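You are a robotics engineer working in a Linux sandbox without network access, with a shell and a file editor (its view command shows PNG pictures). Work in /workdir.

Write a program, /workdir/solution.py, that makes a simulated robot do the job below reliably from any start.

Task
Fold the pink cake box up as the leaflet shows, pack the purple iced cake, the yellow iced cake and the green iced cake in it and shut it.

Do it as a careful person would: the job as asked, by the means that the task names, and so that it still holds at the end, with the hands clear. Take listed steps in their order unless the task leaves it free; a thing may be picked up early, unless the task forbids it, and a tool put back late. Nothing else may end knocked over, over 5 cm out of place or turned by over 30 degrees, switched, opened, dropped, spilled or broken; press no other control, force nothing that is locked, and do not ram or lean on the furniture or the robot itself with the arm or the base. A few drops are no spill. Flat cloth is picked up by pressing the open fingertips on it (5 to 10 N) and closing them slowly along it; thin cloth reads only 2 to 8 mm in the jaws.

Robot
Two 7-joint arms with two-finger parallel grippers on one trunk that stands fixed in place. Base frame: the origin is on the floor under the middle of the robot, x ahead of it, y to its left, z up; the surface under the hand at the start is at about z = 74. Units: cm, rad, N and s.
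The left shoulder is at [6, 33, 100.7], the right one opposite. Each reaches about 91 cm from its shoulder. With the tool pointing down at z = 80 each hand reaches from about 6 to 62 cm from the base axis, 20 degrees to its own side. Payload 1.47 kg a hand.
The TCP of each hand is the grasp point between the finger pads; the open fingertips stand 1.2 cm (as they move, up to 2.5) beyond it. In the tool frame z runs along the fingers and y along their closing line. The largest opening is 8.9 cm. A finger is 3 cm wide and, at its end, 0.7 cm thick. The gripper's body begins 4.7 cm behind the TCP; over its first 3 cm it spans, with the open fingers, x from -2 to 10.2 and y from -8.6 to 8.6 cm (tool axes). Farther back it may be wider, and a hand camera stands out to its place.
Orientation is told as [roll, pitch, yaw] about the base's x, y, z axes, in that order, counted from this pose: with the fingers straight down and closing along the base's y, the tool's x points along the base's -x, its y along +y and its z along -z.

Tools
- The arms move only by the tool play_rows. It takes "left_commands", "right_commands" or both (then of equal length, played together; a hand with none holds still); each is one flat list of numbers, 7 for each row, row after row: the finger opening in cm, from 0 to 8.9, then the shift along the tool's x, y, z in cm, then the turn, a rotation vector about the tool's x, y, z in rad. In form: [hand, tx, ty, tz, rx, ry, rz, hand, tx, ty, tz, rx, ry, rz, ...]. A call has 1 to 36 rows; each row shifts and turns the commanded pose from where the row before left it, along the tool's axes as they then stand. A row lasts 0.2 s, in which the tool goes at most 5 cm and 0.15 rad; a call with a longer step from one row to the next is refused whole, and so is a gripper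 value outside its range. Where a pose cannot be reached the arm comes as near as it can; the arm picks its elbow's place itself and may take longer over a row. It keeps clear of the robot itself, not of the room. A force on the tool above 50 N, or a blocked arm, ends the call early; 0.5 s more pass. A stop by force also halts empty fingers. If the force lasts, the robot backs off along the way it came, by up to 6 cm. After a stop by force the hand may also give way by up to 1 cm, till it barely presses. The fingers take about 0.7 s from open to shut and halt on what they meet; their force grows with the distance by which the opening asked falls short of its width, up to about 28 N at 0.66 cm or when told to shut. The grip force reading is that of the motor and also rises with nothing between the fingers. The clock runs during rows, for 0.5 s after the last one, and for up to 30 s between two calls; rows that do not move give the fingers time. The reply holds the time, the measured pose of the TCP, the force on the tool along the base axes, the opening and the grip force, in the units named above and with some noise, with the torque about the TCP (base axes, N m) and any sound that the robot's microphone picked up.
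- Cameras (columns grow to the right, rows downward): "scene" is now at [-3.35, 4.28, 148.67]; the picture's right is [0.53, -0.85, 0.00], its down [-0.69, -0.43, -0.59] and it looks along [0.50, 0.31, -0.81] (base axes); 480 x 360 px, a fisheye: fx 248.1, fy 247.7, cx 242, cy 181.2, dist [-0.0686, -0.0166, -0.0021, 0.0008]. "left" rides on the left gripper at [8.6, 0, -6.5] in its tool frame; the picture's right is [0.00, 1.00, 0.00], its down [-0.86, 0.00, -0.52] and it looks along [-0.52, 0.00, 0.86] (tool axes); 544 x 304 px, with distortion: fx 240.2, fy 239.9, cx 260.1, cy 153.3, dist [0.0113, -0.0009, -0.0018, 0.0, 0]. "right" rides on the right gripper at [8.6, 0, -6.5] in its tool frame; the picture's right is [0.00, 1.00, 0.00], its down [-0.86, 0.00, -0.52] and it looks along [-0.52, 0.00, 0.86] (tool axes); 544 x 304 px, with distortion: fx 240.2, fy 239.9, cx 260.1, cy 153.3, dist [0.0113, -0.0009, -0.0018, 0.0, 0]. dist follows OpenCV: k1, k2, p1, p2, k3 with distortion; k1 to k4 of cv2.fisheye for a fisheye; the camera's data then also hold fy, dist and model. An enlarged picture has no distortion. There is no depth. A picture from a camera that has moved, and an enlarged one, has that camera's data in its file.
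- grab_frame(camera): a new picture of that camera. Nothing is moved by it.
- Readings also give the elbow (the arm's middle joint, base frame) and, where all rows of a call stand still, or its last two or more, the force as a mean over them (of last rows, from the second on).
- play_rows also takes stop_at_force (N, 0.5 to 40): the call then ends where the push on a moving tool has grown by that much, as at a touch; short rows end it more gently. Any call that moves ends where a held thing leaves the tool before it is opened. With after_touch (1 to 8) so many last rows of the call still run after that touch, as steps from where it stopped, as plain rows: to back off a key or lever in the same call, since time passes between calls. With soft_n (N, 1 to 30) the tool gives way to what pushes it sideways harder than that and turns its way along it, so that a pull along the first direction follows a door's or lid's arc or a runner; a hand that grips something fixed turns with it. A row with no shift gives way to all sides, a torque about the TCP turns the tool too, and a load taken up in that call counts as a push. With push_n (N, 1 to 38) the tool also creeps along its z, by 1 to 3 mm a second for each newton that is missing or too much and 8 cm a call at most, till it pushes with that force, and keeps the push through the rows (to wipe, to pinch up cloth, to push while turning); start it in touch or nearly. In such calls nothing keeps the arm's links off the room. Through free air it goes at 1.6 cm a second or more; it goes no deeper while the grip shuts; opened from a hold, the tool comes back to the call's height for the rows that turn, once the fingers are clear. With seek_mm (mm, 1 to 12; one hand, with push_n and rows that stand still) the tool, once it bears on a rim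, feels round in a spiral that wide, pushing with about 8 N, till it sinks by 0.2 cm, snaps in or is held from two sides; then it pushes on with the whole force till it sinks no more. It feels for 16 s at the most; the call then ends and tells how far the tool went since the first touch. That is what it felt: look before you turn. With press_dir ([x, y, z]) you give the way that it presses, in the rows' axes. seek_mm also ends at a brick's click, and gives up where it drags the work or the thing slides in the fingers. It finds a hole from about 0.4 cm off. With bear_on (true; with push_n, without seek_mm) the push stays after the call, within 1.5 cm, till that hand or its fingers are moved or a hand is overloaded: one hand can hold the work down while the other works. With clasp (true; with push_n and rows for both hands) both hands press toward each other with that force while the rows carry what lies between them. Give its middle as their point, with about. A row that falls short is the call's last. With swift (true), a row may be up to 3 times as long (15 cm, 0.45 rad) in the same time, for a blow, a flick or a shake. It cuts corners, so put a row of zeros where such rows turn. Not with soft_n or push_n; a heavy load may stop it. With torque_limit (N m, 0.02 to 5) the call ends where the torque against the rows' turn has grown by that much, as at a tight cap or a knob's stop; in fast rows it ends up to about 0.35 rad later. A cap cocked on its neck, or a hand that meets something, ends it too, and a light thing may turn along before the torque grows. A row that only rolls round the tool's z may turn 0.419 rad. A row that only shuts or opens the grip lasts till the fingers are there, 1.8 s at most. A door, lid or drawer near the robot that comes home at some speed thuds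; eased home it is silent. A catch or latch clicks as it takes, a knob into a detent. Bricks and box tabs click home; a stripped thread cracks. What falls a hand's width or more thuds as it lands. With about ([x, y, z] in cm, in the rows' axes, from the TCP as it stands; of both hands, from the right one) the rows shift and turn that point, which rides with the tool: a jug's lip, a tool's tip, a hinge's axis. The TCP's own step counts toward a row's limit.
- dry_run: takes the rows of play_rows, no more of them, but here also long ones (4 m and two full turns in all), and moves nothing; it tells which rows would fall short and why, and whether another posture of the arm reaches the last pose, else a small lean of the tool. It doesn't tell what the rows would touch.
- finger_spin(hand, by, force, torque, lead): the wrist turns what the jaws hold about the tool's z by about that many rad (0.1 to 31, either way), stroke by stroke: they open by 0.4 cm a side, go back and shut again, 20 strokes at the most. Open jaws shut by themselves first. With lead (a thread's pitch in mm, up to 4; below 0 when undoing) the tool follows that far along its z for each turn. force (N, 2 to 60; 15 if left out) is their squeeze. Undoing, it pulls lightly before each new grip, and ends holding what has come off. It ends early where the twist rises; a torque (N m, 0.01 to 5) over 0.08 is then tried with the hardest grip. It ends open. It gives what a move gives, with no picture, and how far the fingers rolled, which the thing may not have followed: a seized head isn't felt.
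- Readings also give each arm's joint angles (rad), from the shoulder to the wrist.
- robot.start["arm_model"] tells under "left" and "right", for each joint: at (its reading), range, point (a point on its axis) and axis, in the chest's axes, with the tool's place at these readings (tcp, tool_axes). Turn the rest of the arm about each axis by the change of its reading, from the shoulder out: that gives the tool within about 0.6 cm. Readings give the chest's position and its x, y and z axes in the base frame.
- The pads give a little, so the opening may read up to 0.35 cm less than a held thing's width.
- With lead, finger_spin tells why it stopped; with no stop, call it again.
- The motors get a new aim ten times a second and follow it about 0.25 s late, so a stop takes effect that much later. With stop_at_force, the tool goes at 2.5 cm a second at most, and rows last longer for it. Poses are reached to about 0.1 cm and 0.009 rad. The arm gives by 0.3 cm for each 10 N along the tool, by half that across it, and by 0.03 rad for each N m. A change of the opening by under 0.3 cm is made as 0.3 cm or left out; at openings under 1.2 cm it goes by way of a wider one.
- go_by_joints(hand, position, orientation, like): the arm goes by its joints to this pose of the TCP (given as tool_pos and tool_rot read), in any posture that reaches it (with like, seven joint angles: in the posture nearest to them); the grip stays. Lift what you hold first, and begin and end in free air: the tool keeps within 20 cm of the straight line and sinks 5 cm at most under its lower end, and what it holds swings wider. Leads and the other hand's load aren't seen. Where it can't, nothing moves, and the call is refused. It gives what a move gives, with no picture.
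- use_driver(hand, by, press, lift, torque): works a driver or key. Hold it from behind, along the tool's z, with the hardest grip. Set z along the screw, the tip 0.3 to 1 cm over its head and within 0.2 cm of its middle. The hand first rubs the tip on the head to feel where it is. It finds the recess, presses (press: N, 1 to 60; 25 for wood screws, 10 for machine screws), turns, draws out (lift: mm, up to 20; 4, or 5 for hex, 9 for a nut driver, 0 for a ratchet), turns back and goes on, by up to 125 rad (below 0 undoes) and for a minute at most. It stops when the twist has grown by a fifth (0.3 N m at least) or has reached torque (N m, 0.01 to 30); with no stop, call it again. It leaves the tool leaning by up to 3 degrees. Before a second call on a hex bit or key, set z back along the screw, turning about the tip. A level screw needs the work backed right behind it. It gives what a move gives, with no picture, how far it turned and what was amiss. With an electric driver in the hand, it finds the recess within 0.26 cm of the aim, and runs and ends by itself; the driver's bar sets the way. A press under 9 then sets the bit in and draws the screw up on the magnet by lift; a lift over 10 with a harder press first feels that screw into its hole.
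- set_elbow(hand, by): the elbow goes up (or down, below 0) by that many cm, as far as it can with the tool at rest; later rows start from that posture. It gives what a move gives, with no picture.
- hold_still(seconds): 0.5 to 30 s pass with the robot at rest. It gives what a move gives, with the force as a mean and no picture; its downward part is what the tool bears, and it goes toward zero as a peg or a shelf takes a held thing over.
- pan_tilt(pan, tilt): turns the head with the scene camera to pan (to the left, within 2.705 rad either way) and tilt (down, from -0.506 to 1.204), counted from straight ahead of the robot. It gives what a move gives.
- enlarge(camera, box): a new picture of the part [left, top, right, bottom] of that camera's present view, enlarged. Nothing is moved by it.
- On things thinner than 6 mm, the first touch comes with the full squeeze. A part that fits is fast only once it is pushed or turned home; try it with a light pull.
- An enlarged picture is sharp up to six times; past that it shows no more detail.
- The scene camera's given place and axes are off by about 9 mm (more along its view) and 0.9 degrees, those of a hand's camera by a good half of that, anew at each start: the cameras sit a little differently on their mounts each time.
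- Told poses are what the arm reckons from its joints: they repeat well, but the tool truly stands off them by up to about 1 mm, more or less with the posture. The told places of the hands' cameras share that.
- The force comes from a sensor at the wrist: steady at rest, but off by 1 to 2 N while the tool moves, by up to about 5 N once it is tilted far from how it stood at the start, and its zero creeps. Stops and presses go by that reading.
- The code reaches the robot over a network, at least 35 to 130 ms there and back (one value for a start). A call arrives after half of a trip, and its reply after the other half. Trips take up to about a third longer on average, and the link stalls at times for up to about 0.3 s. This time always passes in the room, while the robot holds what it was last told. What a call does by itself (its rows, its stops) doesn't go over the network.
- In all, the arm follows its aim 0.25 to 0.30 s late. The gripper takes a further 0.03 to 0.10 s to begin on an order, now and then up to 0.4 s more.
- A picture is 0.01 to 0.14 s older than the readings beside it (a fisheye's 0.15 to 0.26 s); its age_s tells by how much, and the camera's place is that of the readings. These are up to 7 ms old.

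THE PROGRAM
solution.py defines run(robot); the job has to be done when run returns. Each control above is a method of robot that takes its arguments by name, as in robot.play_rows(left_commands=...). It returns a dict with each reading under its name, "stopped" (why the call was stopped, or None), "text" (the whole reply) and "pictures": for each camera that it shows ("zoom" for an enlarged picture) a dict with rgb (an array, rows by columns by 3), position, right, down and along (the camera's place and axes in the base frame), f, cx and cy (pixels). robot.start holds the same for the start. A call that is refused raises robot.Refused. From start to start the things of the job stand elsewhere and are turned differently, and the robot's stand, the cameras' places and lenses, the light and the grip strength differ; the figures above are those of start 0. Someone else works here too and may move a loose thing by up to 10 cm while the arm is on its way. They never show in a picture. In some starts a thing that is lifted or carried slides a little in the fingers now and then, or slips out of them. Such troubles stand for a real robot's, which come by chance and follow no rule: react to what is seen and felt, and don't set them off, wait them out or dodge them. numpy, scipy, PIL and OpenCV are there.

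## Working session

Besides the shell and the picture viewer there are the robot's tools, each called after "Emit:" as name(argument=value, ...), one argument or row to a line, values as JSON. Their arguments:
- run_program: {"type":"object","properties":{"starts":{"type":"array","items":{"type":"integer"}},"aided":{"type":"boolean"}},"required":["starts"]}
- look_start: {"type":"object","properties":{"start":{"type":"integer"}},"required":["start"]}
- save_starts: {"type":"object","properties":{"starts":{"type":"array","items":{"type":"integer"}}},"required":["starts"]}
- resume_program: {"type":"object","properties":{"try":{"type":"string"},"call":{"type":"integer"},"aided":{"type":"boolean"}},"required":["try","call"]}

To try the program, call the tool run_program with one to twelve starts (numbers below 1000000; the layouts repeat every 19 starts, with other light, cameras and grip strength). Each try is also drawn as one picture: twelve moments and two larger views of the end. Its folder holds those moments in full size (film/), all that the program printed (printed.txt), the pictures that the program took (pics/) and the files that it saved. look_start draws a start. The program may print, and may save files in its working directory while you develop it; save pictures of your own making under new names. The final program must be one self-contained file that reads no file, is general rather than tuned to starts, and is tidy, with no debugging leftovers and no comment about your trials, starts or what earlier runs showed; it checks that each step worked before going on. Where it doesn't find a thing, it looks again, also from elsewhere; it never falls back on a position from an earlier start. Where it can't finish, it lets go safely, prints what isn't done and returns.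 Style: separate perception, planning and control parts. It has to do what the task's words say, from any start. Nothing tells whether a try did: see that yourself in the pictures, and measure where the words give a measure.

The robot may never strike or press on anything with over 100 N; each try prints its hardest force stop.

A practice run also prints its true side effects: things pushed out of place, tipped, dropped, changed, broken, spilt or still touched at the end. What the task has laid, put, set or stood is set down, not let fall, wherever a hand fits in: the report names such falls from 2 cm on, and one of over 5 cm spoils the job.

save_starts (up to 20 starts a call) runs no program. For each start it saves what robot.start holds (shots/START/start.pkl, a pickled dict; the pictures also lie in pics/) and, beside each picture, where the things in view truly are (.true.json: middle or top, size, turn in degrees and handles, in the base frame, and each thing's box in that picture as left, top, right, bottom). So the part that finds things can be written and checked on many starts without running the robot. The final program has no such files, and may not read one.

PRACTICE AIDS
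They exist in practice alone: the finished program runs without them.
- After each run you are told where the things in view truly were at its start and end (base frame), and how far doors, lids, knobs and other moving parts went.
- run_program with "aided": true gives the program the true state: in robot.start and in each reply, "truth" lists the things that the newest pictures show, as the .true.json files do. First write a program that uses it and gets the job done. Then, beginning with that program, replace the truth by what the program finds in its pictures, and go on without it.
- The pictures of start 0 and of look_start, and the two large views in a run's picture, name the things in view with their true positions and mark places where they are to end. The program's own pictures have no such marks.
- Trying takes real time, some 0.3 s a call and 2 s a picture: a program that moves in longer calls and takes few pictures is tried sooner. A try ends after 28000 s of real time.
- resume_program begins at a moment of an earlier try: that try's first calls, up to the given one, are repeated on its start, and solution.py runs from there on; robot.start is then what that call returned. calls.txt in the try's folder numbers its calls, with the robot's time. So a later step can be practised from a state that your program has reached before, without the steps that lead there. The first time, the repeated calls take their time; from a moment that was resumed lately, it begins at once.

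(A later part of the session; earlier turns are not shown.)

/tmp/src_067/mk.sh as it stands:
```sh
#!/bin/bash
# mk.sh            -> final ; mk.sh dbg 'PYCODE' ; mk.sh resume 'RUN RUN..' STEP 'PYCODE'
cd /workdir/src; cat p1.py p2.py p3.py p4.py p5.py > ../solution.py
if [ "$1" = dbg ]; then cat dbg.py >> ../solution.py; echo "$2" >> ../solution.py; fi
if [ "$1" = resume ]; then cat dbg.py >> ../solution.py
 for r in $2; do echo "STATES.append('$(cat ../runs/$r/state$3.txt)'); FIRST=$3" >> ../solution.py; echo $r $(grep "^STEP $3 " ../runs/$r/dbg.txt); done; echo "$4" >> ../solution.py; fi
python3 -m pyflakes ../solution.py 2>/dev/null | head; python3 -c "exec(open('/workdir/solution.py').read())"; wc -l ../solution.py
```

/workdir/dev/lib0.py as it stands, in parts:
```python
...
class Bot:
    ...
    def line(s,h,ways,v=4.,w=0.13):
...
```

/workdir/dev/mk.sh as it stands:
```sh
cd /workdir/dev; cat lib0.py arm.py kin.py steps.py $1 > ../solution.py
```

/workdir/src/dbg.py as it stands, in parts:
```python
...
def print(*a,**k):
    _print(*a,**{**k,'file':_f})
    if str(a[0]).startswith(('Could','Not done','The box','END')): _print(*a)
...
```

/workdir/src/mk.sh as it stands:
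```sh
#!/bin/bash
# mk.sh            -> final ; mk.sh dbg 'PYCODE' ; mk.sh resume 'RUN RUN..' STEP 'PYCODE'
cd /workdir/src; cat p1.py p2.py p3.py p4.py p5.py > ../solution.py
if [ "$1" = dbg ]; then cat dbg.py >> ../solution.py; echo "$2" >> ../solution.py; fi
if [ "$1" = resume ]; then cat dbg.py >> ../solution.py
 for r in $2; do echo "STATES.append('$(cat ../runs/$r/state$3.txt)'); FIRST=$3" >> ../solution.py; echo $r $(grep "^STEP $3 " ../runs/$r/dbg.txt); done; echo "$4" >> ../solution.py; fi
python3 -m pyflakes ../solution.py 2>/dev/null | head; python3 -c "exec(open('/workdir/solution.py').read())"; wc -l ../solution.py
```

```bash
cd /workdir; src/mk.sh; ls -d runs/0[6-8]*_start* | wc -l; python3 - <<'E'
import glob,re,numpy as np
rows=[]
for f in sorted(glob.glob('runs/0[5-8]*_start*/dbg.txt')):
    for ln in open(f):
        m=re.match(r'\s+share \[(\d+) (\d+)s\] (\w+) (\d) \[(.*?)\] (\S+) (\S+) \[(.*)\]',ln)
        if m:
            d=np.array(m[5].split(),float); g=[float(x) for x in m[8].split(',')]
            rows.append((f.split('/')[1],int(m[1]),int(m[2]),m[3],int(m[4]),d,float(m[6]),float(m[7]),max(g)))
print(len(rows))
held=[r for r in rows if r[8]>0.6]
z=np.array([r[5][2] for r in held]); print(len(held),np.percentile(z,[0,1,5,25,50,75,95,100]))
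for r in held:
    if abs(r[5][2]-1.22)>0.22 or r[7]>3 or np.hypot(*r[5][:2])>0.55: print(r)
E
```

```text
1780 ../solution.py
137
2225
826 [0.85   1.175  1.24   1.42   1.52   1.5975 1.72   1.84  ]
('058_start10', 558, 966, 'purple', 1, array([ 0.09, -0.17,  1.52]), 34.0, 0.0, 0.9)
('058_start11', 60, 83, 'green', 1, array([0.05, 0.14, 1.47]), 170.0, 0.0, 1.2)
('058_start11', 63, 86, 'green', 1, array([0.04, 0.12, 1.57]), 170.0, 0.0, 1.3)
('058_start11', 538, 918, 'purple', 1, array([-0.04,  0.13,  1.57]), -17.0, 0.0, 1.2)
('058_start11', 543, 929, 'purple', 1, array([ 0.21, -0.1 ,  1.57]), -92.0, 0.0, 1.0)
('058_start11', 568, 956, 'yellow', 1, array([0.15, 0.01, 1.67]), 119.0, 1.0, 1.1)
('058_start11', 573, 964, 'yellow', 1, array([ 0.2 , -0.04,  1.77]), 89.0, 1.0, 1.0)
('058_start11', 620, 1017, 'green', 1, array([-0.05,  0.09,  1.67]), 167.0, 0.0, 1.5)
('058_start11', 625, 1025, 'green', 1, array([ 0.1 , -0.02,  1.67]), 87.0, 1.0, 1.6)
('058_start13', 60, 87, 'green', 1, array([-0.  , -0.03,  1.46]), 12.0, 0.0, 1.2)
('058_start13', 63, 90, 'green', 1, array([0.01, 0.08, 1.46]), 12.0, 0.0, 1.1)
('058_start13', 514, 914, 'purple', 1, array([-0.18, -0.26,  1.46]), 0.0, 0.0, 1.4)
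('058_start13', 517, 917, 'purple', 1, array([-0.09, -0.32,  1.46]), 0.0, 0.0, 1.3)
('058_start13', 535, 935, 'purple', 1, array([-0.1 , -0.3 ,  1.56]), 0.0, 0.0, 1.0)
('058_start13', 540, 947, 'purple', 1, array([0.29, 0.02, 1.56]), 86.0, 0.0, 1.5)
('058_start13', 565, 976, 'yellow', 1, array([-0.  ,  0.02,  1.46]), -77.0, 0.0, 1.0)
('058_start13', 570, 987, 'yellow', 1, array([ 0.07, -0.03,  1.46]), -92.0, 0.0, 0.8)
('058_start14', 60, 85, 'green', 1, array([-0.01, -0.01,  1.72]), 130.0, 0.0, 1.2)
('058_start14', 63, 88, 'green', 1, array([0.01, 0.02, 1.72]), 130.0, 0.0, 1.2)
('058_start14', 496, 860, 'purple', 1, array([ 0.01, -0.18,  1.52]), 107.0, 0.0, 2.0)
('058_start14', 585, 965, 'green', 1, array([-0.03, -0.02,  1.52]), 132.0, 0.0, 1.4)
('058_start14', 590, 973, 'green', 1, array([0.02, 0.01, 1.52]), 85.0, 0.0, 0.7)
('058_start15', 60, 89, 'green', 1, array([ 0.02, -0.01,  1.51]), -78.0, 0.0, 1.2)
('058_start15', 63, 92, 'green', 1, array([0.02, 0.05, 1.51]), -78.0, 0.0, 1.1)
('058_start15', 552, 987, 'purple', 1, array([ 0.12, -0.17,  1.71]), -141.0, 0.0, 0.9)
('058_start15', 557, 998, 'purple', 1, array([ 0.2 , -0.05,  1.61]), -92.0, 1.0, 1.7)
('058_start17', 60, 83, 'green', 1, array([0.02, 0.23, 1.6 ]), -18.0, 0.0, 1.1)
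('058_start17', 63, 86, 'green', 1, array([0.02, 0.24, 1.6 ]), -18.0, 0.0, 0.8)
('058_start18', 60, 82, 'purple', 1, array([0.06, 0.14, 1.55]), -51.0, 0.0, 1.4)
('058_start18', 63, 84, 'purple', 1, array([0.13, 0.14, 1.45]), -51.0, 0.0, 1.3)
('058_start18', 81, 102, 'green', 1, array([-0.  , -0.09,  1.55]), -174.0, 0.0, 1.9)
('058_start18', 84, 105, 'green', 1, array([-0.07, -0.06,  1.55]), -174.0, 0.0, 1.9)
('058_start18', 538, 888, 'purple', 1, array([0.21, 0.08, 1.55]), -51.0, 1.0, 1.9)
('058_start18', 543, 898, 'purple', 1, array([ 0.35, -0.04,  1.65]), -93.0, 1.0, 1.5)
('058_start18', 568, 926, 'yellow', 1, array([ 0.09, -0.49,  1.55]), -82.0, 0.0, 1.9)
('058_start18', 571, 928, 'yellow', 1, array([ 0.03, -0.46,  1.45]), -82.0, 0.0, 2.0)
('058_start18', 589, 946, 'yellow', 1, array([ 0.18, -0.05,  1.65]), -82.0, 1.0, 1.6)
('058_start18', 594, 957, 'yellow', 1, array([0.2 , 0.04, 1.55]), -91.0, 1.0, 1.7)
('058_start18', 619, 984, 'green', 1, array([-0.03, -0.06,  1.55]), -174.0, 1.0, 0.8)
('058_start18', 624, 992, 'green', 1, array([-0.08, -0.02,  1.55]), -93.0, 1.0, 1.3)
('058_start5', 60, 87, 'green', 1, array([0.09, 0.03, 1.62]), 109.0, 0.0, 1.2)
('058_start5', 63, 90, 'green', 1, array([ 0.03, -0.01,  1.52]), 109.0, 0.0, 1.7)
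('058_start5', 535, 912, 'purple', 1, array([0.01, 0.05, 1.52]), -154.0, 0.0, 1.4)
('058_start5', 538, 914, 'purple', 1, array([-0.07,  0.09,  1.52]), -154.0, 0.0, 1.3)
('058_start5', 556, 934, 'purple', 1, array([ 0.02, -0.2 ,  1.62]), -154.0, 0.0, 1.3)
('058_start5', 561, 943, 'purple', 1, array([ 0.14, -0.04,  1.62]), -93.0, 0.0, 1.0)
('058_start5', 586, 972, 'yellow', 1, array([ 0.18, -0.1 ,  1.72]), 61.0, 0.0, 1.2)
('058_start5', 591, 981, 'yellow', 1, array([0.25, 0.07, 1.72]), 87.0, 0.0, 1.5)
('058_start5', 616, 1008, 'green', 1, array([ 0.08, -0.01,  1.62]), 109.0, 0.0, 2.1)
('058_start5', 621, 1015, 'green', 1, array([0.08, 0.02, 1.62]), 88.0, 0.0, 1.5)
('058_start7', 63, 86, 'purple', 1, array([0.09, 0.13, 1.52]), 134.0, 0.0, 1.7)
('058_start7', 81, 104, 'green', 1, array([0.09, 0.02, 1.52]), 144.0, 0.0, 1.5)
('058_start7', 536, 897, 'purple', 1, array([0.09, 0.11, 1.52]), 134.0, 0.0, 1.3)
('058_start7', 541, 907, 'purple', 1, array([0.2 , 0.03, 1.52]), 88.0, 0.0, 1.3)
('058_start7', 592, 969, 'yellow', 1, array([0.12, 0.05, 1.52]), -91.0, 0.0, 1.8)
('058_start7', 617, 996, 'green', 1, array([0.02, 0.04, 1.52]), 144.0, 0.0, 1.2)
('058_start7', 642, 1021, 'green', 1, array([-0.04, -0.05,  1.52]), 144.0, 0.0, 2.0)
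('058_start7', 647, 1029, 'green', 1, array([0.03, 0.05, 1.52]), 88.0, 0.0, 1.8)
('058_start8', 539, 951, 'purple', 1, array([ 0.13, -0.07,  1.52]), -94.0, 0.0, 0.9)
('058_start8', 589, 1009, 'yellow', 1, array([-0.08, -0.15,  1.52]), -177.0, 0.0, 2.0)
('058_start8', 594, 1019, 'yellow', 1, array([ 0.18, -0.04,  1.52]), -94.0, 0.0, 1.3)
('060_start15', 60, 97, 'green', 1, array([0.04, 0.02, 1.5 ]), -78.0, 0.0, 1.3)
('060_start15', 63, 100, 'green', 1, array([-0.01,  0.08,  1.5 ]), -78.0, 0.0, 1.7)
('062_start10', 63, 89, 'green', 1, array([0.05, 0.07, 1.51]), -20.0, 0.0, 1.7)
('062_start10', 516, 901, 'purple', 1, array([ 0.07, -0.17,  1.71]), 34.0, 0.0, 1.4)
('062_start10', 521, 912, 'purple', 1, array([ 0.18, -0.01,  1.71]), 92.0, 0.0, 1.4)
('062_start10', 567, 959, 'yellow', 1, array([ 0.03, -0.2 ,  1.61]), -153.0, 0.0, 1.1)
('062_start10', 572, 968, 'yellow', 1, array([ 0.15, -0.08,  1.61]), -88.0, 0.0, 1.0)
('062_start10', 597, 996, 'green', 1, array([0.02, 0.07, 1.61]), -20.0, 0.0, 1.2)
('062_start10', 602, 1004, 'green', 1, array([0.06, 0.01, 1.61]), -90.0, 0.0, 1.2)
('062_start17', 60, 81, 'green', 1, array([0.01, 0.21, 1.7 ]), -18.0, 0.0, 1.0)
('062_start17', 63, 84, 'green', 1, array([-0.01,  0.16,  1.7 ]), -18.0, 0.0, 1.7)
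('062_start17', 639, 1088, 'yellow', 1, array([ 0.1 , -0.33,  1.6 ]), -172.0, 1.0, 1.2)
('062_start17', 669, 1126, 'green', 1, array([0.09, 0.16, 1.6 ]), -17.0, 1.0, 1.3)
('062_start17', 674, 1134, 'green', 1, array([0.11, 0.1 , 1.6 ]), -104.0, 0.0, 0.8)
('062_start26', 60, 85, 'purple', 1, array([0.12, 0.12, 1.67]), 134.0, 0.0, 1.3)
('062_start26', 63, 88, 'purple', 1, array([0.12, 0.11, 1.67]), 134.0, 0.0, 1.2)
('062_start26', 81, 107, 'green', 1, array([0.17, 0.28, 1.67]), 144.0, 0.0, 1.2)
('062_start26', 84, 110, 'green', 1, array([0.12, 0.41, 1.57]), 144.0, 0.0, 1.3)
('062_start26', 586, 1041, 'purple', 1, array([0.19, 0.21, 1.57]), 135.0, 0.0, 2.1)
('062_start26', 591, 1051, 'purple', 1, array([0.22, 0.06, 1.57]), 89.0, 0.0, 1.8)
('062_start26', 616, 1081, 'yellow', 1, array([-0.16, -0.42,  1.57]), -32.0, 0.0, 2.1)
('062_start26', 619, 1084, 'yellow', 1, array([-0.18, -0.29,  1.47]), -32.0, 0.0, 1.9)
('062_start26', 637, 1105, 'yellow', 1, array([0.11, 0.15, 1.57]), -31.0, 0.0, 0.9)
('062_start26', 642, 1116, 'yellow', 1, array([ 0.18, -0.06,  1.57]), -90.0, 0.0, 1.5)
('062_start27', 60, 82, 'green', 1, array([0.2 , 0.12, 1.64]), 126.0, 2.0, 1.0)
('062_start27', 63, 85, 'green', 1, array([0.21, 0.17, 1.64]), 126.0, 2.0, 1.3)
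('062_start27', 495, 855, 'purple', 1, array([ 0.1 , -0.03,  1.54]), -76.0, 0.0, 1.8)
('062_start27', 500, 865, 'purple', 1, array([ 0.06, -0.08,  1.54]), -95.0, 0.0, 1.7)
('062_start27', 525, 894, 'yellow', 1, array([-0.03, -0.28,  1.54]), -174.0, 1.0, 1.3)
('062_start27', 530, 903, 'yellow', 1, array([ 0.12, -0.06,  1.54]), -96.0, 0.0, 0.7)
('062_start30', 60, 78, 'green', 1, array([-0.04,  0.1 ,  1.55]), 170.0, 0.0, 1.2)
('062_start30', 63, 81, 'green', 1, array([0.04, 0.23, 1.55]), 170.0, 0.0, 0.9)
('062_start30', 702, 1165, 'yellow', 1, array([0.17, 0.02, 0.85]), 95.0, 0.0, 1.2)
('062_start30', 727, 1192, 'yellow', 1, array([0.41, 0.14, 1.75]), 95.0, 0.0, 1.5)
('062_start30', 732, 1199, 'yellow', 1, array([0.38, 0.01, 1.75]), 86.0, 0.0, 1.6)
('062_start30', 757, 1224, 'green', 1, array([-0.08,  0.03,  1.55]), 170.0, 0.0, 1.7)
('062_start30', 762, 1233, 'green', 1, array([-0.04,  0.08,  1.55]), 92.0, 0.0, 1.5)
('062_start31', 60, 82, 'yellow', 1, array([-0.04,  0.11,  1.51]), -14.0, 0.0, 1.3)
('062_start31', 63, 84, 'yellow', 1, array([-0.1 ,  0.11,  1.61]), -14.0, 0.0, 1.3)
('062_start31', 81, 102, 'green', 1, array([0.15, 0.17, 1.71]), 155.0, 1.0, 1.1)
('062_start31', 84, 105, 'green', 1, array([0.1 , 0.21, 1.71]), 155.0, 1.0, 1.5)
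('062_start32', 60, 82, 'green', 1, array([ 0.1 , -0.35,  1.46]), 12.0, 0.0, 1.2)
('062_start32', 63, 86, 'green', 1, array([ 0.14, -0.29,  1.56]), 12.0, 0.0, 1.0)
('062_start32', 496, 874, 'purple', 1, array([ 0.  , -0.28,  1.46]), -1.0, 1.0, 1.3)
('062_start32', 499, 876, 'purple', 1, array([ 0.04, -0.29,  1.46]), -1.0, 1.0, 1.4)
('062_start32', 517, 894, 'purple', 1, array([ 0.05, -0.14,  1.56]), -1.0, 0.0, 1.2)
('062_start32', 522, 907, 'purple', 1, array([0.12, 0.02, 1.66]), 87.0, 0.0, 1.0)
('062_start32', 547, 935, 'yellow', 1, array([ 0.12, -0.02,  1.46]), -77.0, 0.0, 1.7)
('062_start32', 552, 945, 'yellow', 1, array([ 0.13, -0.05,  1.46]), -92.0, 0.0, 1.4)
('062_start33', 618, 1069, 'purple', 1, array([ 0.18, -0.  ,  1.61]), 107.0, 0.0, 1.4)
('062_start33', 623, 1080, 'purple', 1, array([ 0.15, -0.1 ,  1.61]), 85.0, 0.0, 0.9)
('062_start33', 648, 1111, 'yellow', 1, array([ 0.08, -0.26,  1.61]), 41.0, 0.0, 1.5)
('062_start33', 653, 1121, 'yellow', 1, array([ 0.28, -0.06,  1.61]), 83.0, 1.0, 1.7)
('062_start33', 708, 1186, 'green', 1, array([0.06, 0.07, 1.51]), 84.0, 0.0, 1.4)
('062_start33', 711, 1190, 'green', 1, array([-0.01,  0.09,  1.61]), 84.0, 0.0, 1.0)
('062_start33', 729, 1209, 'green', 1, array([0.07, 0.04, 1.51]), 83.0, 0.0, 1.6)
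('062_start33', 734, 1216, 'green', 1, array([0.08, 0.07, 1.51]), 84.0, 0.0, 1.8)
('062_start34', 60, 83, 'green', 1, array([0.16, 0.02, 1.69]), -78.0, 0.0, 1.2)
('062_start34', 518, 925, 'purple', 1, array([ 0.26, -0.3 ,  1.59]), -140.0, 1.0, 1.2)
('062_start34', 521, 927, 'purple', 1, array([ 0.23, -0.32,  1.59]), -140.0, 1.0, 1.1)
('062_start34', 539, 946, 'purple', 1, array([ 0.14, -0.21,  1.59]), -140.0, 0.0, 1.0)
('062_start34', 544, 956, 'purple', 1, array([ 0.23, -0.17,  1.59]), -95.0, 0.0, 1.7)
('062_start34', 591, 1008, 'yellow', 1, array([0.13, 0.08, 1.59]), 116.0, 0.0, 0.8)
('062_start34', 596, 1019, 'yellow', 1, array([ 0.23, -0.07,  1.59]), 89.0, 0.0, 1.1)
('062_start34', 621, 1048, 'green', 1, array([ 0.07, -0.04,  1.59]), -78.0, 0.0, 1.0)
('062_start34', 626, 1055, 'green', 1, array([ 0.1 , -0.04,  1.59]), -94.0, 0.0, 1.3)
('062_start37', 60, 87, 'purple', 1, array([0.02, 0.06, 1.55]), -51.0, 0.0, 1.4)
('062_start37', 63, 89, 'purple', 1, array([0.17, 0.1 , 1.55]), -51.0, 0.0, 1.3)
('062_start37', 81, 108, 'green', 1, array([-0.01, -0.08,  1.55]), -174.0, 0.0, 1.3)
('062_start37', 84, 112, 'green', 1, array([-0.03,  0.  ,  1.55]), -174.0, 0.0, 0.9)
('062_start37', 547, 952, 'yellow', 1, array([-0.02, -0.42,  1.45]), -82.0, 0.0, 2.7)
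('062_start37', 550, 955, 'yellow', 1, array([ 0.07, -0.3 ,  1.45]), -82.0, 0.0, 1.8)
('062_start37', 568, 974, 'yellow', 1, array([0.07, 0.01, 1.45]), -82.0, 0.0, 1.3)
('062_start37', 573, 985, 'yellow', 1, array([ 0.13, -0.04,  1.45]), -91.0, 0.0, 1.1)
('062_start37', 598, 1014, 'green', 1, array([-0.06, -0.08,  1.65]), -175.0, 0.0, 1.1)
('062_start37', 603, 1022, 'green', 1, array([ 0.  , -0.07,  1.65]), -94.0, 0.0, 1.1)
('064_start19', 515, 934, 'purple', 1, array([0.16, 0.13, 1.54]), 139.0, 0.0, 0.9)
('064_start19', 520, 946, 'purple', 1, array([ 0.19, -0.12,  1.54]), 80.0, 0.0, 1.1)
('064_start19', 610, 1063, 'yellow', 1, array([ 0.71, -0.07,  1.84]), -99.0, 0.0, 1.3)
('064_start19', 615, 1070, 'yellow', 1, array([ 0.65, -0.18,  1.84]), -106.0, 0.0, 1.8)
('064_start19', 640, 1097, 'green', 1, array([0.05, 0.12, 1.64]), 147.0, 0.0, 1.0)
('064_start19', 645, 1105, 'green', 1, array([ 0.2 , -0.1 ,  1.64]), 81.0, 0.0, 1.3)
('064_start20', 60, 86, 'yellow', 1, array([-0.07, -0.  ,  1.64]), -38.0, 0.0, 1.1)
('064_start20', 63, 88, 'yellow', 1, array([-0.11, -0.03,  1.64]), -38.0, 0.0, 0.9)
('064_start20', 81, 106, 'green', 1, array([ 0.19, -0.08,  1.54]), -129.0, 0.0, 1.1)
('064_start20', 84, 109, 'green', 1, array([ 0.09, -0.13,  1.54]), -129.0, 0.0, 1.5)
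('064_start20', 549, 948, 'purple', 1, array([0.03, 0.05, 1.64]), -54.0, 1.0, 1.0)
('064_start20', 554, 958, 'purple', 1, array([ 0.08, -0.12,  1.64]), -89.0, 1.0, 1.7)
('064_start20', 579, 985, 'yellow', 1, array([0.02, 0.04, 1.64]), -38.0, 1.0, 1.2)
('064_start20', 584, 994, 'yellow', 1, array([0.08, 0.03, 1.64]), -87.0, 1.0, 1.0)
('064_start20', 614, 1029, 'green', 1, array([ 0.  , -0.07,  1.54]), -90.0, 0.0, 1.0)
('064_start21', 60, 89, 'green', 1, array([ 0.17, -0.09,  1.67]), 41.0, 0.0, 0.9)
('064_start21', 63, 92, 'green', 1, array([ 0.09, -0.06,  1.67]), 41.0, 0.0, 1.4)
('064_start21', 526, 945, 'purple', 1, array([-0.07,  0.04,  1.47]), -63.0, 0.0, 1.0)
('064_start21', 529, 947, 'purple', 1, array([-0.11,  0.04,  1.47]), -63.0, 0.0, 1.1)
('064_start21', 547, 965, 'purple', 1, array([-0.15, -0.03,  1.77]), -63.0, 1.0, 1.4)
('064_start21', 552, 976, 'purple', 1, array([-0.18, -0.03,  1.67]), -93.0, 1.0, 1.3)
('064_start21', 577, 1006, 'yellow', 1, array([ 0.06, -0.06,  1.57]), -8.0, 0.0, 0.8)
('064_start21', 582, 1017, 'yellow', 1, array([ 0.05, -0.01,  1.57]), 88.0, 0.0, 1.5)
('064_start22', 60, 89, 'yellow', 1, array([-0.05, -0.18,  1.54]), -178.0, 0.0, 1.2)
('064_start22', 63, 92, 'yellow', 1, array([-0.  , -0.21,  1.54]), -178.0, 0.0, 1.5)
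('064_start22', 571, 980, 'purple', 1, array([ 0.03, -0.12,  1.54]), -156.0, 0.0, 1.2)
('064_start22', 576, 991, 'purple', 1, array([ 0.16, -0.  ,  1.54]), -94.0, 0.0, 1.3)
('064_start23', 60, 85, 'purple', 1, array([0.03, 0.13, 1.65]), -28.0, 0.0, 1.4)
('064_start23', 63, 87, 'purple', 1, array([-0.08,  0.08,  1.55]), -28.0, 0.0, 0.7)
('064_start23', 81, 104, 'yellow', 1, array([-0.05,  0.1 ,  1.65]), -42.0, 0.0, 2.1)
('064_start23', 84, 106, 'yellow', 1, array([-0.08,  0.08,  1.65]), -42.0, 0.0, 1.6)
('064_start23', 102, 125, 'green', 1, array([-0.06, -0.02,  1.65]), 13.0, 0.0, 1.2)
('064_start23', 105, 127, 'green', 1, array([ 0.02, -0.02,  1.55]), 13.0, 0.0, 1.8)
('064_start23', 544, 918, 'purple', 1, array([0.  , 0.14, 1.75]), -28.0, 1.0, 1.9)
('064_start23', 549, 929, 'purple', 1, array([0.19, 0.08, 1.75]), -94.0, 1.0, 1.8)
('064_start23', 574, 956, 'yellow', 1, array([-0.08,  0.02,  1.65]), -42.0, 1.0, 1.5)
('064_start23', 579, 966, 'yellow', 1, array([0.01, 0.01, 1.65]), -92.0, 1.0, 1.9)
('064_start23', 605, 996, 'green', 1, array([ 0.02, -0.09,  1.45]), 13.0, 1.0, 1.3)
('064_start23', 610, 1004, 'green', 1, array([ 0.2 , -0.02,  1.45]), 86.0, 1.0, 1.1)
('064_start24', 60, 87, 'green', 1, array([0.17, 0.15, 1.56]), 109.0, 0.0, 1.0)
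('064_start24', 63, 90, 'green', 1, array([0.16, 0.11, 1.56]), 109.0, 0.0, 1.3)
< truncated lines 183-401 >
...en', 1, array([-0.  , -0.06,  1.75]), -169.0, 1.0, 0.9)
('080_start196', 96, 142, 'green', 1, array([-0.07, -0.03,  1.75]), -169.0, 1.0, 1.8)
('080_start196', 604, 1063, 'purple', 1, array([-0.08, -0.03,  1.55]), 34.0, 0.0, 2.1)
('080_start196', 611, 1077, 'purple', 1, array([ 0.04, -0.07,  1.65]), 87.0, 0.0, 2.0)
('080_start196', 645, 1113, 'yellow', 1, array([0.02, 0.04, 1.55]), 112.0, 0.0, 1.7)
('080_start196', 652, 1124, 'yellow', 1, array([ 0.04, -0.07,  1.55]), 89.0, 0.0, 2.2)
('080_start196', 680, 1155, 'green', 1, array([ 0.09, -0.09,  1.45]), -169.0, 0.0, 1.6)
('080_start196', 687, 1167, 'green', 1, array([ 0.14, -0.06,  1.55]), -93.0, 0.0, 2.1)
('080_start197', 67, 107, 'purple', 1, array([0.03, 0.07, 1.59]), 134.0, 0.0, 1.3)
('080_start197', 98, 136, 'green', 1, array([0.1 , 0.08, 1.49]), 132.0, 1.0, 1.3)
('080_start197', 103, 141, 'green', 1, array([0.03, 0.07, 1.49]), 132.0, 1.0, 1.1)
('080_start197', 549, 934, 'purple', 1, array([0.04, 0.02, 1.59]), 134.0, 0.0, 1.2)
('080_start197', 556, 945, 'purple', 1, array([0.09, 0.1 , 1.59]), 86.0, 0.0, 1.2)
('080_start197', 584, 978, 'yellow', 1, array([-0.27, -0.23,  1.59]), -32.0, 0.0, 0.9)
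('080_start197', 589, 983, 'yellow', 1, array([-0.17, -0.23,  1.49]), -32.0, 0.0, 1.2)
('080_start197', 646, 1049, 'green', 1, array([0.09, 0.08, 1.49]), 133.0, 0.0, 0.9)
('080_start197', 653, 1058, 'green', 1, array([ 0.12, -0.03,  1.49]), 86.0, 0.0, 1.3)
('080_start198', 62, 106, 'green', 1, array([0.01, 0.  , 1.64]), 127.0, 0.0, 1.3)
('080_start198', 67, 111, 'green', 1, array([0.07, 0.08, 1.64]), 127.0, 0.0, 0.9)
('080_start198', 532, 956, 'purple', 1, array([0.13, 0.04, 1.54]), -76.0, 0.0, 1.9)
('080_start198', 539, 969, 'purple', 1, array([ 0.19, -0.14,  1.54]), -94.0, 0.0, 1.8)
('080_start198', 603, 1044, 'green', 1, array([0.05, 0.03, 1.54]), 127.0, 0.0, 1.5)
('080_start198', 610, 1054, 'green', 1, array([0.09, 0.02, 1.54]), 85.0, 0.0, 1.4)
('080_start199', 62, 102, 'yellow', 1, array([0.12, 0.01, 1.59]), 91.0, 0.0, 1.1)
('080_start199', 67, 107, 'yellow', 1, array([0.15, 0.04, 1.49]), 91.0, 0.0, 0.8)
('080_start199', 88, 129, 'green', 1, array([-0.1 , -0.02,  1.59]), -87.0, 1.0, 1.2)
('080_start199', 93, 134, 'green', 1, array([-0.15,  0.04,  1.59]), -87.0, 1.0, 0.8)
('080_start199', 558, 971, 'purple', 1, array([ 0.17, -0.22,  1.49]), -59.0, 1.0, 2.5)
('080_start199', 563, 976, 'purple', 1, array([ 0.15, -0.16,  1.49]), -59.0, 1.0, 2.6)
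('080_start199', 584, 998, 'purple', 1, array([0.09, 0.1 , 1.69]), -59.0, 1.0, 1.6)
('080_start199', 591, 1010, 'purple', 1, array([0.24, 0.06, 1.79]), -92.0, 1.0, 0.9)
('080_start199', 629, 1050, 'yellow', 1, array([ 0.09, -0.01,  1.59]), 91.0, 0.0, 0.7)
('080_start199', 636, 1063, 'yellow', 1, array([ 0.13, -0.02,  1.59]), 88.0, 0.0, 1.2)
('080_start200', 570, 1002, 'yellow', 1, array([ 0.17, -0.28,  1.56]), -154.0, 0.0, 1.5)
('080_start200', 575, 1006, 'yellow', 1, array([ 0.15, -0.22,  1.56]), -154.0, 0.0, 1.6)
('080_start200', 596, 1028, 'yellow', 1, array([-0.01, -0.19,  1.56]), -154.0, 0.0, 0.9)
('080_start200', 603, 1040, 'yellow', 1, array([ 0.05, -0.05,  1.56]), -88.0, 0.0, 1.2)
('080_start200', 631, 1070, 'green', 1, array([0.09, 0.12, 1.56]), -20.0, 0.0, 0.9)
('080_start200', 638, 1080, 'green', 1, array([0.04, 0.03, 1.56]), -89.0, 0.0, 0.7)
('080_start201', 62, 107, 'green', 1, array([-0.06,  0.09,  1.54]), 170.0, 1.0, 1.2)
('080_start201', 67, 113, 'green', 1, array([-0.02,  0.17,  1.54]), 170.0, 1.0, 1.7)
('080_start201', 533, 986, 'purple', 1, array([ 0.  , -0.02,  1.54]), -17.0, 1.0, 1.2)
('080_start201', 540, 1000, 'purple', 1, array([0.08, 0.01, 1.64]), -94.0, 1.0, 1.6)
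('080_start206', 555, 970, 'purple', 1, array([ 0.21, -0.15,  1.58]), 54.0, 1.0, 1.1)
('080_start206', 562, 983, 'purple', 1, array([ 0.3 , -0.08,  1.58]), 86.0, 0.0, 1.5)
('080_start206', 626, 1055, 'green', 1, array([-0.11, -0.07,  1.58]), 13.0, 0.0, 0.7)
('080_start206', 633, 1066, 'green', 1, array([0.01, 0.02, 1.58]), 87.0, 0.0, 1.8)
('080_start209', 549, 952, 'yellow', 1, array([-0.13, -0.22,  1.74]), 144.0, 0.0, 1.6)
('080_start209', 556, 965, 'yellow', 1, array([ 0.29, -0.12,  1.74]), -94.0, 1.0, 1.8)
('080_start210', 62, 108, 'yellow', 1, array([ 0.08, -0.08,  1.66]), -38.0, 0.0, 0.9)
('080_start210', 67, 114, 'yellow', 1, array([0.06, 0.  , 1.66]), -38.0, 0.0, 1.3)
('080_start210', 88, 136, 'green', 1, array([ 0.09, -0.05,  1.46]), -129.0, 0.0, 1.0)
('080_start210', 93, 141, 'green', 1, array([0.16, 0.  , 1.46]), -129.0, 0.0, 1.7)
('080_start210', 557, 992, 'purple', 1, array([0.06, 0.  , 1.56]), -54.0, 0.0, 1.5)
('080_start210', 564, 1004, 'purple', 1, array([ 0.17, -0.11,  1.46]), -87.0, 0.0, 1.5)
('085_start10', 62, 88, 'green', 1, array([0.06, 0.14, 1.51]), -20.0, 0.0, 1.8)
('085_start10', 67, 94, 'green', 1, array([0.15, 0.17, 1.51]), -20.0, 0.0, 2.0)
('085_start10', 530, 902, 'purple', 1, array([ 0.05, -0.13,  1.61]), 34.0, 0.0, 2.5)
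('085_start10', 537, 914, 'purple', 1, array([0.04, 0.1 , 1.61]), 91.0, 1.0, 2.4)
('085_start10', 565, 946, 'yellow', 1, array([-0.03, -0.25,  1.61]), -154.0, 0.0, 1.2)
('085_start10', 570, 951, 'yellow', 1, array([-0.05, -0.23,  1.61]), -154.0, 0.0, 1.0)
('085_start10', 591, 971, 'yellow', 1, array([-0.03, -0.13,  1.51]), -154.0, 0.0, 1.7)
('085_start10', 626, 1013, 'green', 1, array([-0.04, -0.02,  1.71]), -20.0, 0.0, 0.7)
('085_start10', 633, 1022, 'green', 1, array([ 0.06, -0.03,  1.71]), -89.0, 0.0, 1.0)
('085_start1016', 62, 86, 'yellow', 1, array([-0.06, -0.02,  1.51]), 90.0, 0.0, 0.7)
('085_start1016', 67, 90, 'yellow', 1, array([ 0.02, -0.03,  1.51]), 90.0, 0.0, 1.4)
('085_start1016', 647, 1050, 'purple', 1, array([ 0.1 , -0.06,  1.51]), -59.0, 0.0, 0.9)
('085_start1016', 654, 1062, 'purple', 1, array([ 0.14, -0.06,  1.51]), -94.0, 0.0, 1.4)
('085_start1016', 718, 1135, 'green', 1, array([ 0.07, -0.03,  1.51]), -87.0, 0.0, 1.4)
('085_start1016', 725, 1144, 'green', 1, array([0.07, 0.05, 1.61]), -94.0, 0.0, 0.9)
('085_start12', 62, 88, 'yellow', 1, array([-0.08,  0.02,  1.58]), -14.0, 0.0, 1.9)
('085_start12', 67, 92, 'yellow', 1, array([-0.07,  0.03,  1.58]), -14.0, 0.0, 2.5)
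('085_start12', 88, 113, 'green', 1, array([-0.04, -0.13,  1.48]), 155.0, 0.0, 1.3)
('085_start12', 93, 119, 'green', 1, array([-0.07, -0.07,  1.48]), 155.0, 0.0, 0.7)
('085_start12', 591, 985, 'purple', 1, array([-0.02, -0.13,  1.48]), 39.0, 0.0, 1.3)
('085_start12', 596, 989, 'purple', 1, array([-0.07, -0.07,  1.48]), 39.0, 0.0, 1.7)
('085_start12', 617, 1013, 'purple', 1, array([-0.04, -0.12,  1.58]), 39.0, 0.0, 1.9)
('085_start12', 624, 1026, 'purple', 1, array([-0.01,  0.1 ,  1.58]), 87.0, 0.0, 1.8)
('085_start12', 652, 1059, 'yellow', 1, array([-0.13,  0.01,  1.58]), -14.0, 0.0, 1.4)
('085_start12', 659, 1071, 'yellow', 1, array([ 0.03, -0.07,  1.58]), -93.0, 0.0, 1.8)
('085_start12', 687, 1101, 'green', 1, array([-0.04, -0.05,  1.48]), 155.0, 0.0, 2.0)
('085_start12', 694, 1111, 'green', 1, array([ 0.09, -0.01,  1.48]), 87.0, 0.0, 2.2)
('085_start13', 62, 88, 'green', 1, array([-0.01, -0.02,  1.45]), 12.0, 0.0, 1.2)
('085_start13', 67, 94, 'green', 1, array([0.  , 0.07, 1.45]), 12.0, 0.0, 0.7)
('085_start13', 514, 876, 'purple', 1, array([-0.1 , -0.23,  1.45]), -1.0, 0.0, 1.6)
('085_start13', 571, 944, 'yellow', 1, array([-0.08, -0.04,  1.55]), -77.0, 0.0, 1.8)
('085_start13', 578, 956, 'yellow', 1, array([0.01, 0.02, 1.65]), -90.0, 0.0, 1.0)
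('085_start15', 72, 101, 'green', 1, array([0.13, 0.11, 1.49]), -66.0, 0.0, 1.4)
('085_start15', 77, 107, 'green', 1, array([0.13, 0.05, 1.49]), -66.0, 0.0, 1.1)
('085_start15', 546, 968, 'purple', 1, array([ 0.06, -0.07,  1.59]), -140.0, 0.0, 0.7)
('085_start15', 551, 972, 'purple', 1, array([ 0.03, -0.05,  1.49]), -140.0, 0.0, 1.2)
('085_start15', 579, 1010, 'purple', 1, array([ 0.04, -0.07,  1.49]), -94.0, 0.0, 1.2)
('085_start18', 62, 86, 'purple', 1, array([ 0.07, -0.02,  1.56]), -51.0, 0.0, 1.1)
('085_start18', 67, 90, 'purple', 1, array([0.03, 0.05, 1.46]), -51.0, 0.0, 1.7)
('085_start18', 557, 910, 'purple', 1, array([-0.02, -0.07,  1.66]), -51.0, 0.0, 1.2)
('085_start18', 564, 922, 'purple', 1, array([-0.06, -0.03,  1.56]), -92.0, 0.0, 1.4)
('085_start18', 654, 1022, 'green', 1, array([-0.02, -0.05,  1.46]), -174.0, 1.0, 1.9)
('085_start18', 661, 1031, 'green', 1, array([ 0.06, -0.  ,  1.46]), -92.0, 1.0, 1.5)
('085_start28', 62, 86, 'yellow', 1, array([0.02, 0.02, 1.74]), 91.0, 0.0, 1.5)
('085_start28', 67, 90, 'yellow', 1, array([0.07, 0.05, 1.74]), 91.0, 0.0, 1.5)
('085_start28', 88, 111, 'green', 1, array([0.1 , 0.03, 1.64]), -87.0, 0.0, 1.7)
('085_start28', 93, 116, 'green', 1, array([-0.03,  0.05,  1.64]), -87.0, 0.0, 1.7)
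('085_start28', 586, 963, 'purple', 1, array([0.09, 0.12, 1.74]), -59.0, 0.0, 1.4)
('085_start28', 593, 975, 'purple', 1, array([0.2 , 0.01, 1.74]), -93.0, 0.0, 1.3)
('085_start28', 621, 1005, 'yellow', 1, array([ 0.02, -0.  ,  1.54]), 91.0, 1.0, 1.0)
('085_start28', 628, 1018, 'yellow', 1, array([ 0.16, -0.01,  1.54]), 88.0, 1.0, 1.3)
('085_start28', 656, 1048, 'green', 1, array([0.  , 0.08, 1.54]), -87.0, 0.0, 1.1)
('085_start28', 663, 1057, 'green', 1, array([ 0.01, -0.02,  1.54]), -92.0, 0.0, 1.4)
('085_start34', 62, 90, 'green', 1, array([ 0.1 , -0.04,  1.8 ]), -78.0, 1.0, 1.3)
('085_start34', 67, 95, 'green', 1, array([0.08, 0.11, 1.8 ]), -78.0, 1.0, 2.0)
('085_start34', 560, 964, 'purple', 1, array([-0.01, -0.02,  1.6 ]), -140.0, 0.0, 1.0)
('085_start34', 567, 976, 'purple', 1, array([0.06, 0.01, 1.7 ]), -95.0, 0.0, 0.8)
('085_start34', 621, 1038, 'yellow', 1, array([ 0.  , -0.02,  1.7 ]), 116.0, 0.0, 1.5)
('085_start34', 628, 1051, 'yellow', 1, array([-0.06, -0.05,  1.7 ]), 88.0, 1.0, 1.3)
('085_start34', 656, 1082, 'green', 1, array([0.03, 0.03, 1.5 ]), -78.0, 0.0, 1.3)
('085_start34', 663, 1091, 'green', 1, array([ 0.08, -0.04,  1.5 ]), -94.0, 0.0, 1.5)
('085_start5', 62, 86, 'green', 1, array([0.12, 0.03, 1.7 ]), 109.0, 0.0, 1.0)
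('085_start5', 67, 91, 'green', 1, array([ 0.13, -0.01,  1.7 ]), 109.0, 0.0, 1.4)
('085_start5', 550, 916, 'purple', 1, array([ 0.04, -0.15,  1.6 ]), -155.0, 0.0, 0.8)
('085_start5', 555, 920, 'purple', 1, array([ 0.13, -0.11,  1.6 ]), -155.0, 0.0, 1.2)
('085_start5', 576, 940, 'purple', 1, array([ 0.03, -0.04,  1.6 ]), -154.0, 0.0, 1.1)
('085_start5', 583, 952, 'purple', 1, array([ 0.19, -0.09,  1.6 ]), -91.0, 0.0, 0.8)
('085_start5', 646, 1025, 'green', 1, array([0.1 , 0.08, 1.6 ]), 109.0, 0.0, 1.4)
('085_start5', 653, 1033, 'green', 1, array([0.1 , 0.03, 1.6 ]), 89.0, 0.0, 1.5)
('085_start53', 62, 89, 'green', 1, array([-0.13, -0.04,  1.66]), -78.0, 1.0, 1.4)
('085_start53', 67, 94, 'green', 1, array([-0.11, -0.01,  1.76]), -78.0, 1.0, 1.3)
('085_start53', 534, 910, 'purple', 1, array([ 0.2 , -0.11,  1.66]), -140.0, 0.0, 1.5)
('085_start53', 539, 914, 'purple', 1, array([ 0.09, -0.01,  1.66]), -140.0, 0.0, 1.6)
('085_start53', 568, 949, 'purple', 1, array([ 0.05, -0.08,  1.46]), -93.0, 0.0, 1.4)
('085_start53', 596, 983, 'yellow', 1, array([0.11, 0.08, 1.56]), 116.0, 0.0, 2.1)
('085_start53', 601, 988, 'yellow', 1, array([-0.01,  0.09,  1.56]), 116.0, 0.0, 2.1)
('085_start53', 622, 1010, 'yellow', 1, array([ 0.12, -0.05,  1.66]), 116.0, 0.0, 1.4)
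('085_start53', 629, 1023, 'yellow', 1, array([ 0.09, -0.05,  1.66]), 90.0, 1.0, 1.6)
('085_start53', 675, 1075, 'green', 1, array([-0.09, -0.06,  1.46]), -93.0, 0.0, 1.1)
('085_start7', 77, 98, 'purple', 1, array([0.19, 0.12, 1.53]), 125.0, 0.0, 1.8)
('085_start7', 98, 119, 'green', 1, array([0.06, 0.02, 1.63]), 144.0, 0.0, 1.4)
('085_start7', 103, 124, 'green', 1, array([0.09, 0.02, 1.63]), 144.0, 0.0, 1.4)
('085_start7', 546, 891, 'purple', 1, array([0.15, 0.17, 1.63]), 125.0, 0.0, 2.1)
('085_start7', 579, 924, 'purple', 1, array([0.09, 0.01, 1.53]), 117.0, 0.0, 1.4)
('085_start7', 586, 935, 'purple', 1, array([ 0.16, -0.03,  1.53]), 86.0, 1.0, 1.0)
('085_start7', 614, 965, 'yellow', 1, array([-0.03, -0.  ,  1.53]), -32.0, 0.0, 0.9)
('085_start7', 619, 969, 'yellow', 1, array([-0.01,  0.12,  1.53]), -32.0, 0.0, 1.2)
('085_start7', 640, 990, 'yellow', 1, array([0.01, 0.05, 1.53]), -31.0, 0.0, 1.9)
('085_start7', 647, 1002, 'yellow', 1, array([0.12, 0.01, 1.53]), -92.0, 0.0, 1.7)
('085_start9', 63, 84, 'yellow', 1, array([-0.02,  0.02,  1.45]), 91.0, 1.0, 1.2)
('085_start9', 68, 89, 'yellow', 1, array([0.09, 0.01, 1.45]), 91.0, 1.0, 1.7)
('085_start9', 89, 108, 'green', 1, array([0.18, 0.01, 1.65]), -87.0, 0.0, 0.9)
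('085_start9', 94, 113, 'green', 1, array([0.09, 0.01, 1.65]), -87.0, 0.0, 1.5)
('085_start9', 565, 906, 'purple', 1, array([ 0.11, -0.21,  1.45]), -59.0, 0.0, 2.2)
('085_start9', 591, 933, 'purple', 1, array([-0.01,  0.04,  1.45]), -58.0, 0.0, 1.2)
('085_start9', 650, 993, 'purple', 1, array([-0.01, -0.03,  1.45]), -101.0, 1.0, 1.1)
('085_start9', 657, 1003, 'purple', 1, array([0.13, 0.01, 1.45]), -94.0, 1.0, 1.1)
('085_start9', 685, 1032, 'yellow', 1, array([0.08, 0.07, 1.55]), 91.0, 0.0, 1.0)
('085_start9', 720, 1072, 'green', 1, array([0.13, 0.1 , 1.65]), -87.0, 0.0, 1.3)
('085_start9', 727, 1081, 'green', 1, array([0.05, 0.09, 1.45]), -93.0, 0.0, 1.2)
('086_start1', 62, 81, 'yellow', 1, array([-0.11, -0.  ,  1.62]), -39.0, 1.0, 1.5)
('086_start1', 67, 86, 'yellow', 1, array([-0.1 ,  0.08,  1.62]), -39.0, 1.0, 0.9)
('086_start10', 62, 84, 'green', 1, array([0.14, 0.02, 1.51]), -20.0, 0.0, 1.9)
('086_start10', 67, 89, 'green', 1, array([0.05, 0.08, 1.51]), -20.0, 0.0, 2.2)
('086_start12', 67, 87, 'yellow', 1, array([-0.06,  0.03,  1.48]), -14.0, 0.0, 1.6)
('086_start12', 98, 117, 'green', 1, array([-0.03, -0.01,  1.58]), 154.0, 0.0, 1.4)
('086_start12', 103, 122, 'green', 1, array([-0.06,  0.03,  1.48]), 154.0, 0.0, 2.0)
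('086_start13', 62, 84, 'green', 1, array([-0.03, -0.01,  1.45]), 12.0, 0.0, 1.3)
('086_start16', 62, 85, 'yellow', 1, array([-0.04, -0.01,  1.64]), 127.0, 0.0, 1.2)
('086_start16', 67, 90, 'yellow', 1, array([-0.01,  0.05,  1.64]), 127.0, 0.0, 1.7)
('086_start16', 88, 113, 'green', 1, array([ 0.02, -0.02,  1.74]), 13.0, 1.0, 1.1)
('086_start16', 93, 118, 'green', 1, array([-0.01,  0.05,  1.74]), 13.0, 1.0, 1.4)
('086_start3', 62, 82, 'yellow', 1, array([ 0.02, -0.16,  1.75]), -178.0, 1.0, 1.7)
('086_start3', 67, 86, 'yellow', 1, array([-0.02, -0.17,  1.65]), -178.0, 1.0, 1.5)
('086_start3', 88, 108, 'green', 1, array([0.02, 0.04, 1.55]), -53.0, 0.0, 1.4)
('086_start3', 93, 113, 'green', 1, array([-0.02,  0.03,  1.55]), -53.0, 0.0, 1.6)
('086_start5', 67, 89, 'green', 1, array([0.12, 0.  , 1.5 ]), 109.0, 0.0, 1.5)
('086_start6', 88, 111, 'green', 1, array([ 0.01, -0.21,  1.52]), -169.0, 0.0, 1.3)
('086_start6', 93, 116, 'green', 1, array([ 0.05, -0.23,  1.52]), -169.0, 0.0, 2.0)
('086_start9', 63, 82, 'yellow', 1, array([ 0.  , -0.08,  1.52]), 91.0, 1.0, 1.5)
('086_start9', 68, 87, 'yellow', 1, array([0.09, 0.01, 1.52]), 91.0, 1.0, 1.2)
('086_start9', 89, 106, 'green', 1, array([ 0.24, -0.01,  1.62]), -87.0, 1.0, 1.4)
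('086_start9', 94, 111, 'green', 1, array([0.29, 0.01, 1.62]), -87.0, 1.0, 1.8)
```

```bash
cd /workdir; python3 - <<'E'
from PIL import Image, ImageDraw
import glob
P='runs/087_start1029/pics/'
fs=['602_left','608_left','615_left','637_left','643_left','653_left']
W=Image.new('RGB',(3*520,2*400))
for i,f in enumerate(fs):
    im=Image.open(P+f+'.png').convert('RGB').crop((140,104,400,304)).resize((520,400),Image.LANCZOS)
    d=ImageDraw.Draw(im); d.text((3,3),f,fill=(255,255,0))
    for y in (160,180,200): d.line([(0,(y-104)*2),(25,(y-104)*2)],fill=(255,0,0)); d.text((28,(y-104)*2-5),str(y),fill=(255,0,0))
    W.paste(im,((i%3)*520,(i//3)*400))
W.save('/tmp/a.png')
E
```

```text
(no output)
```

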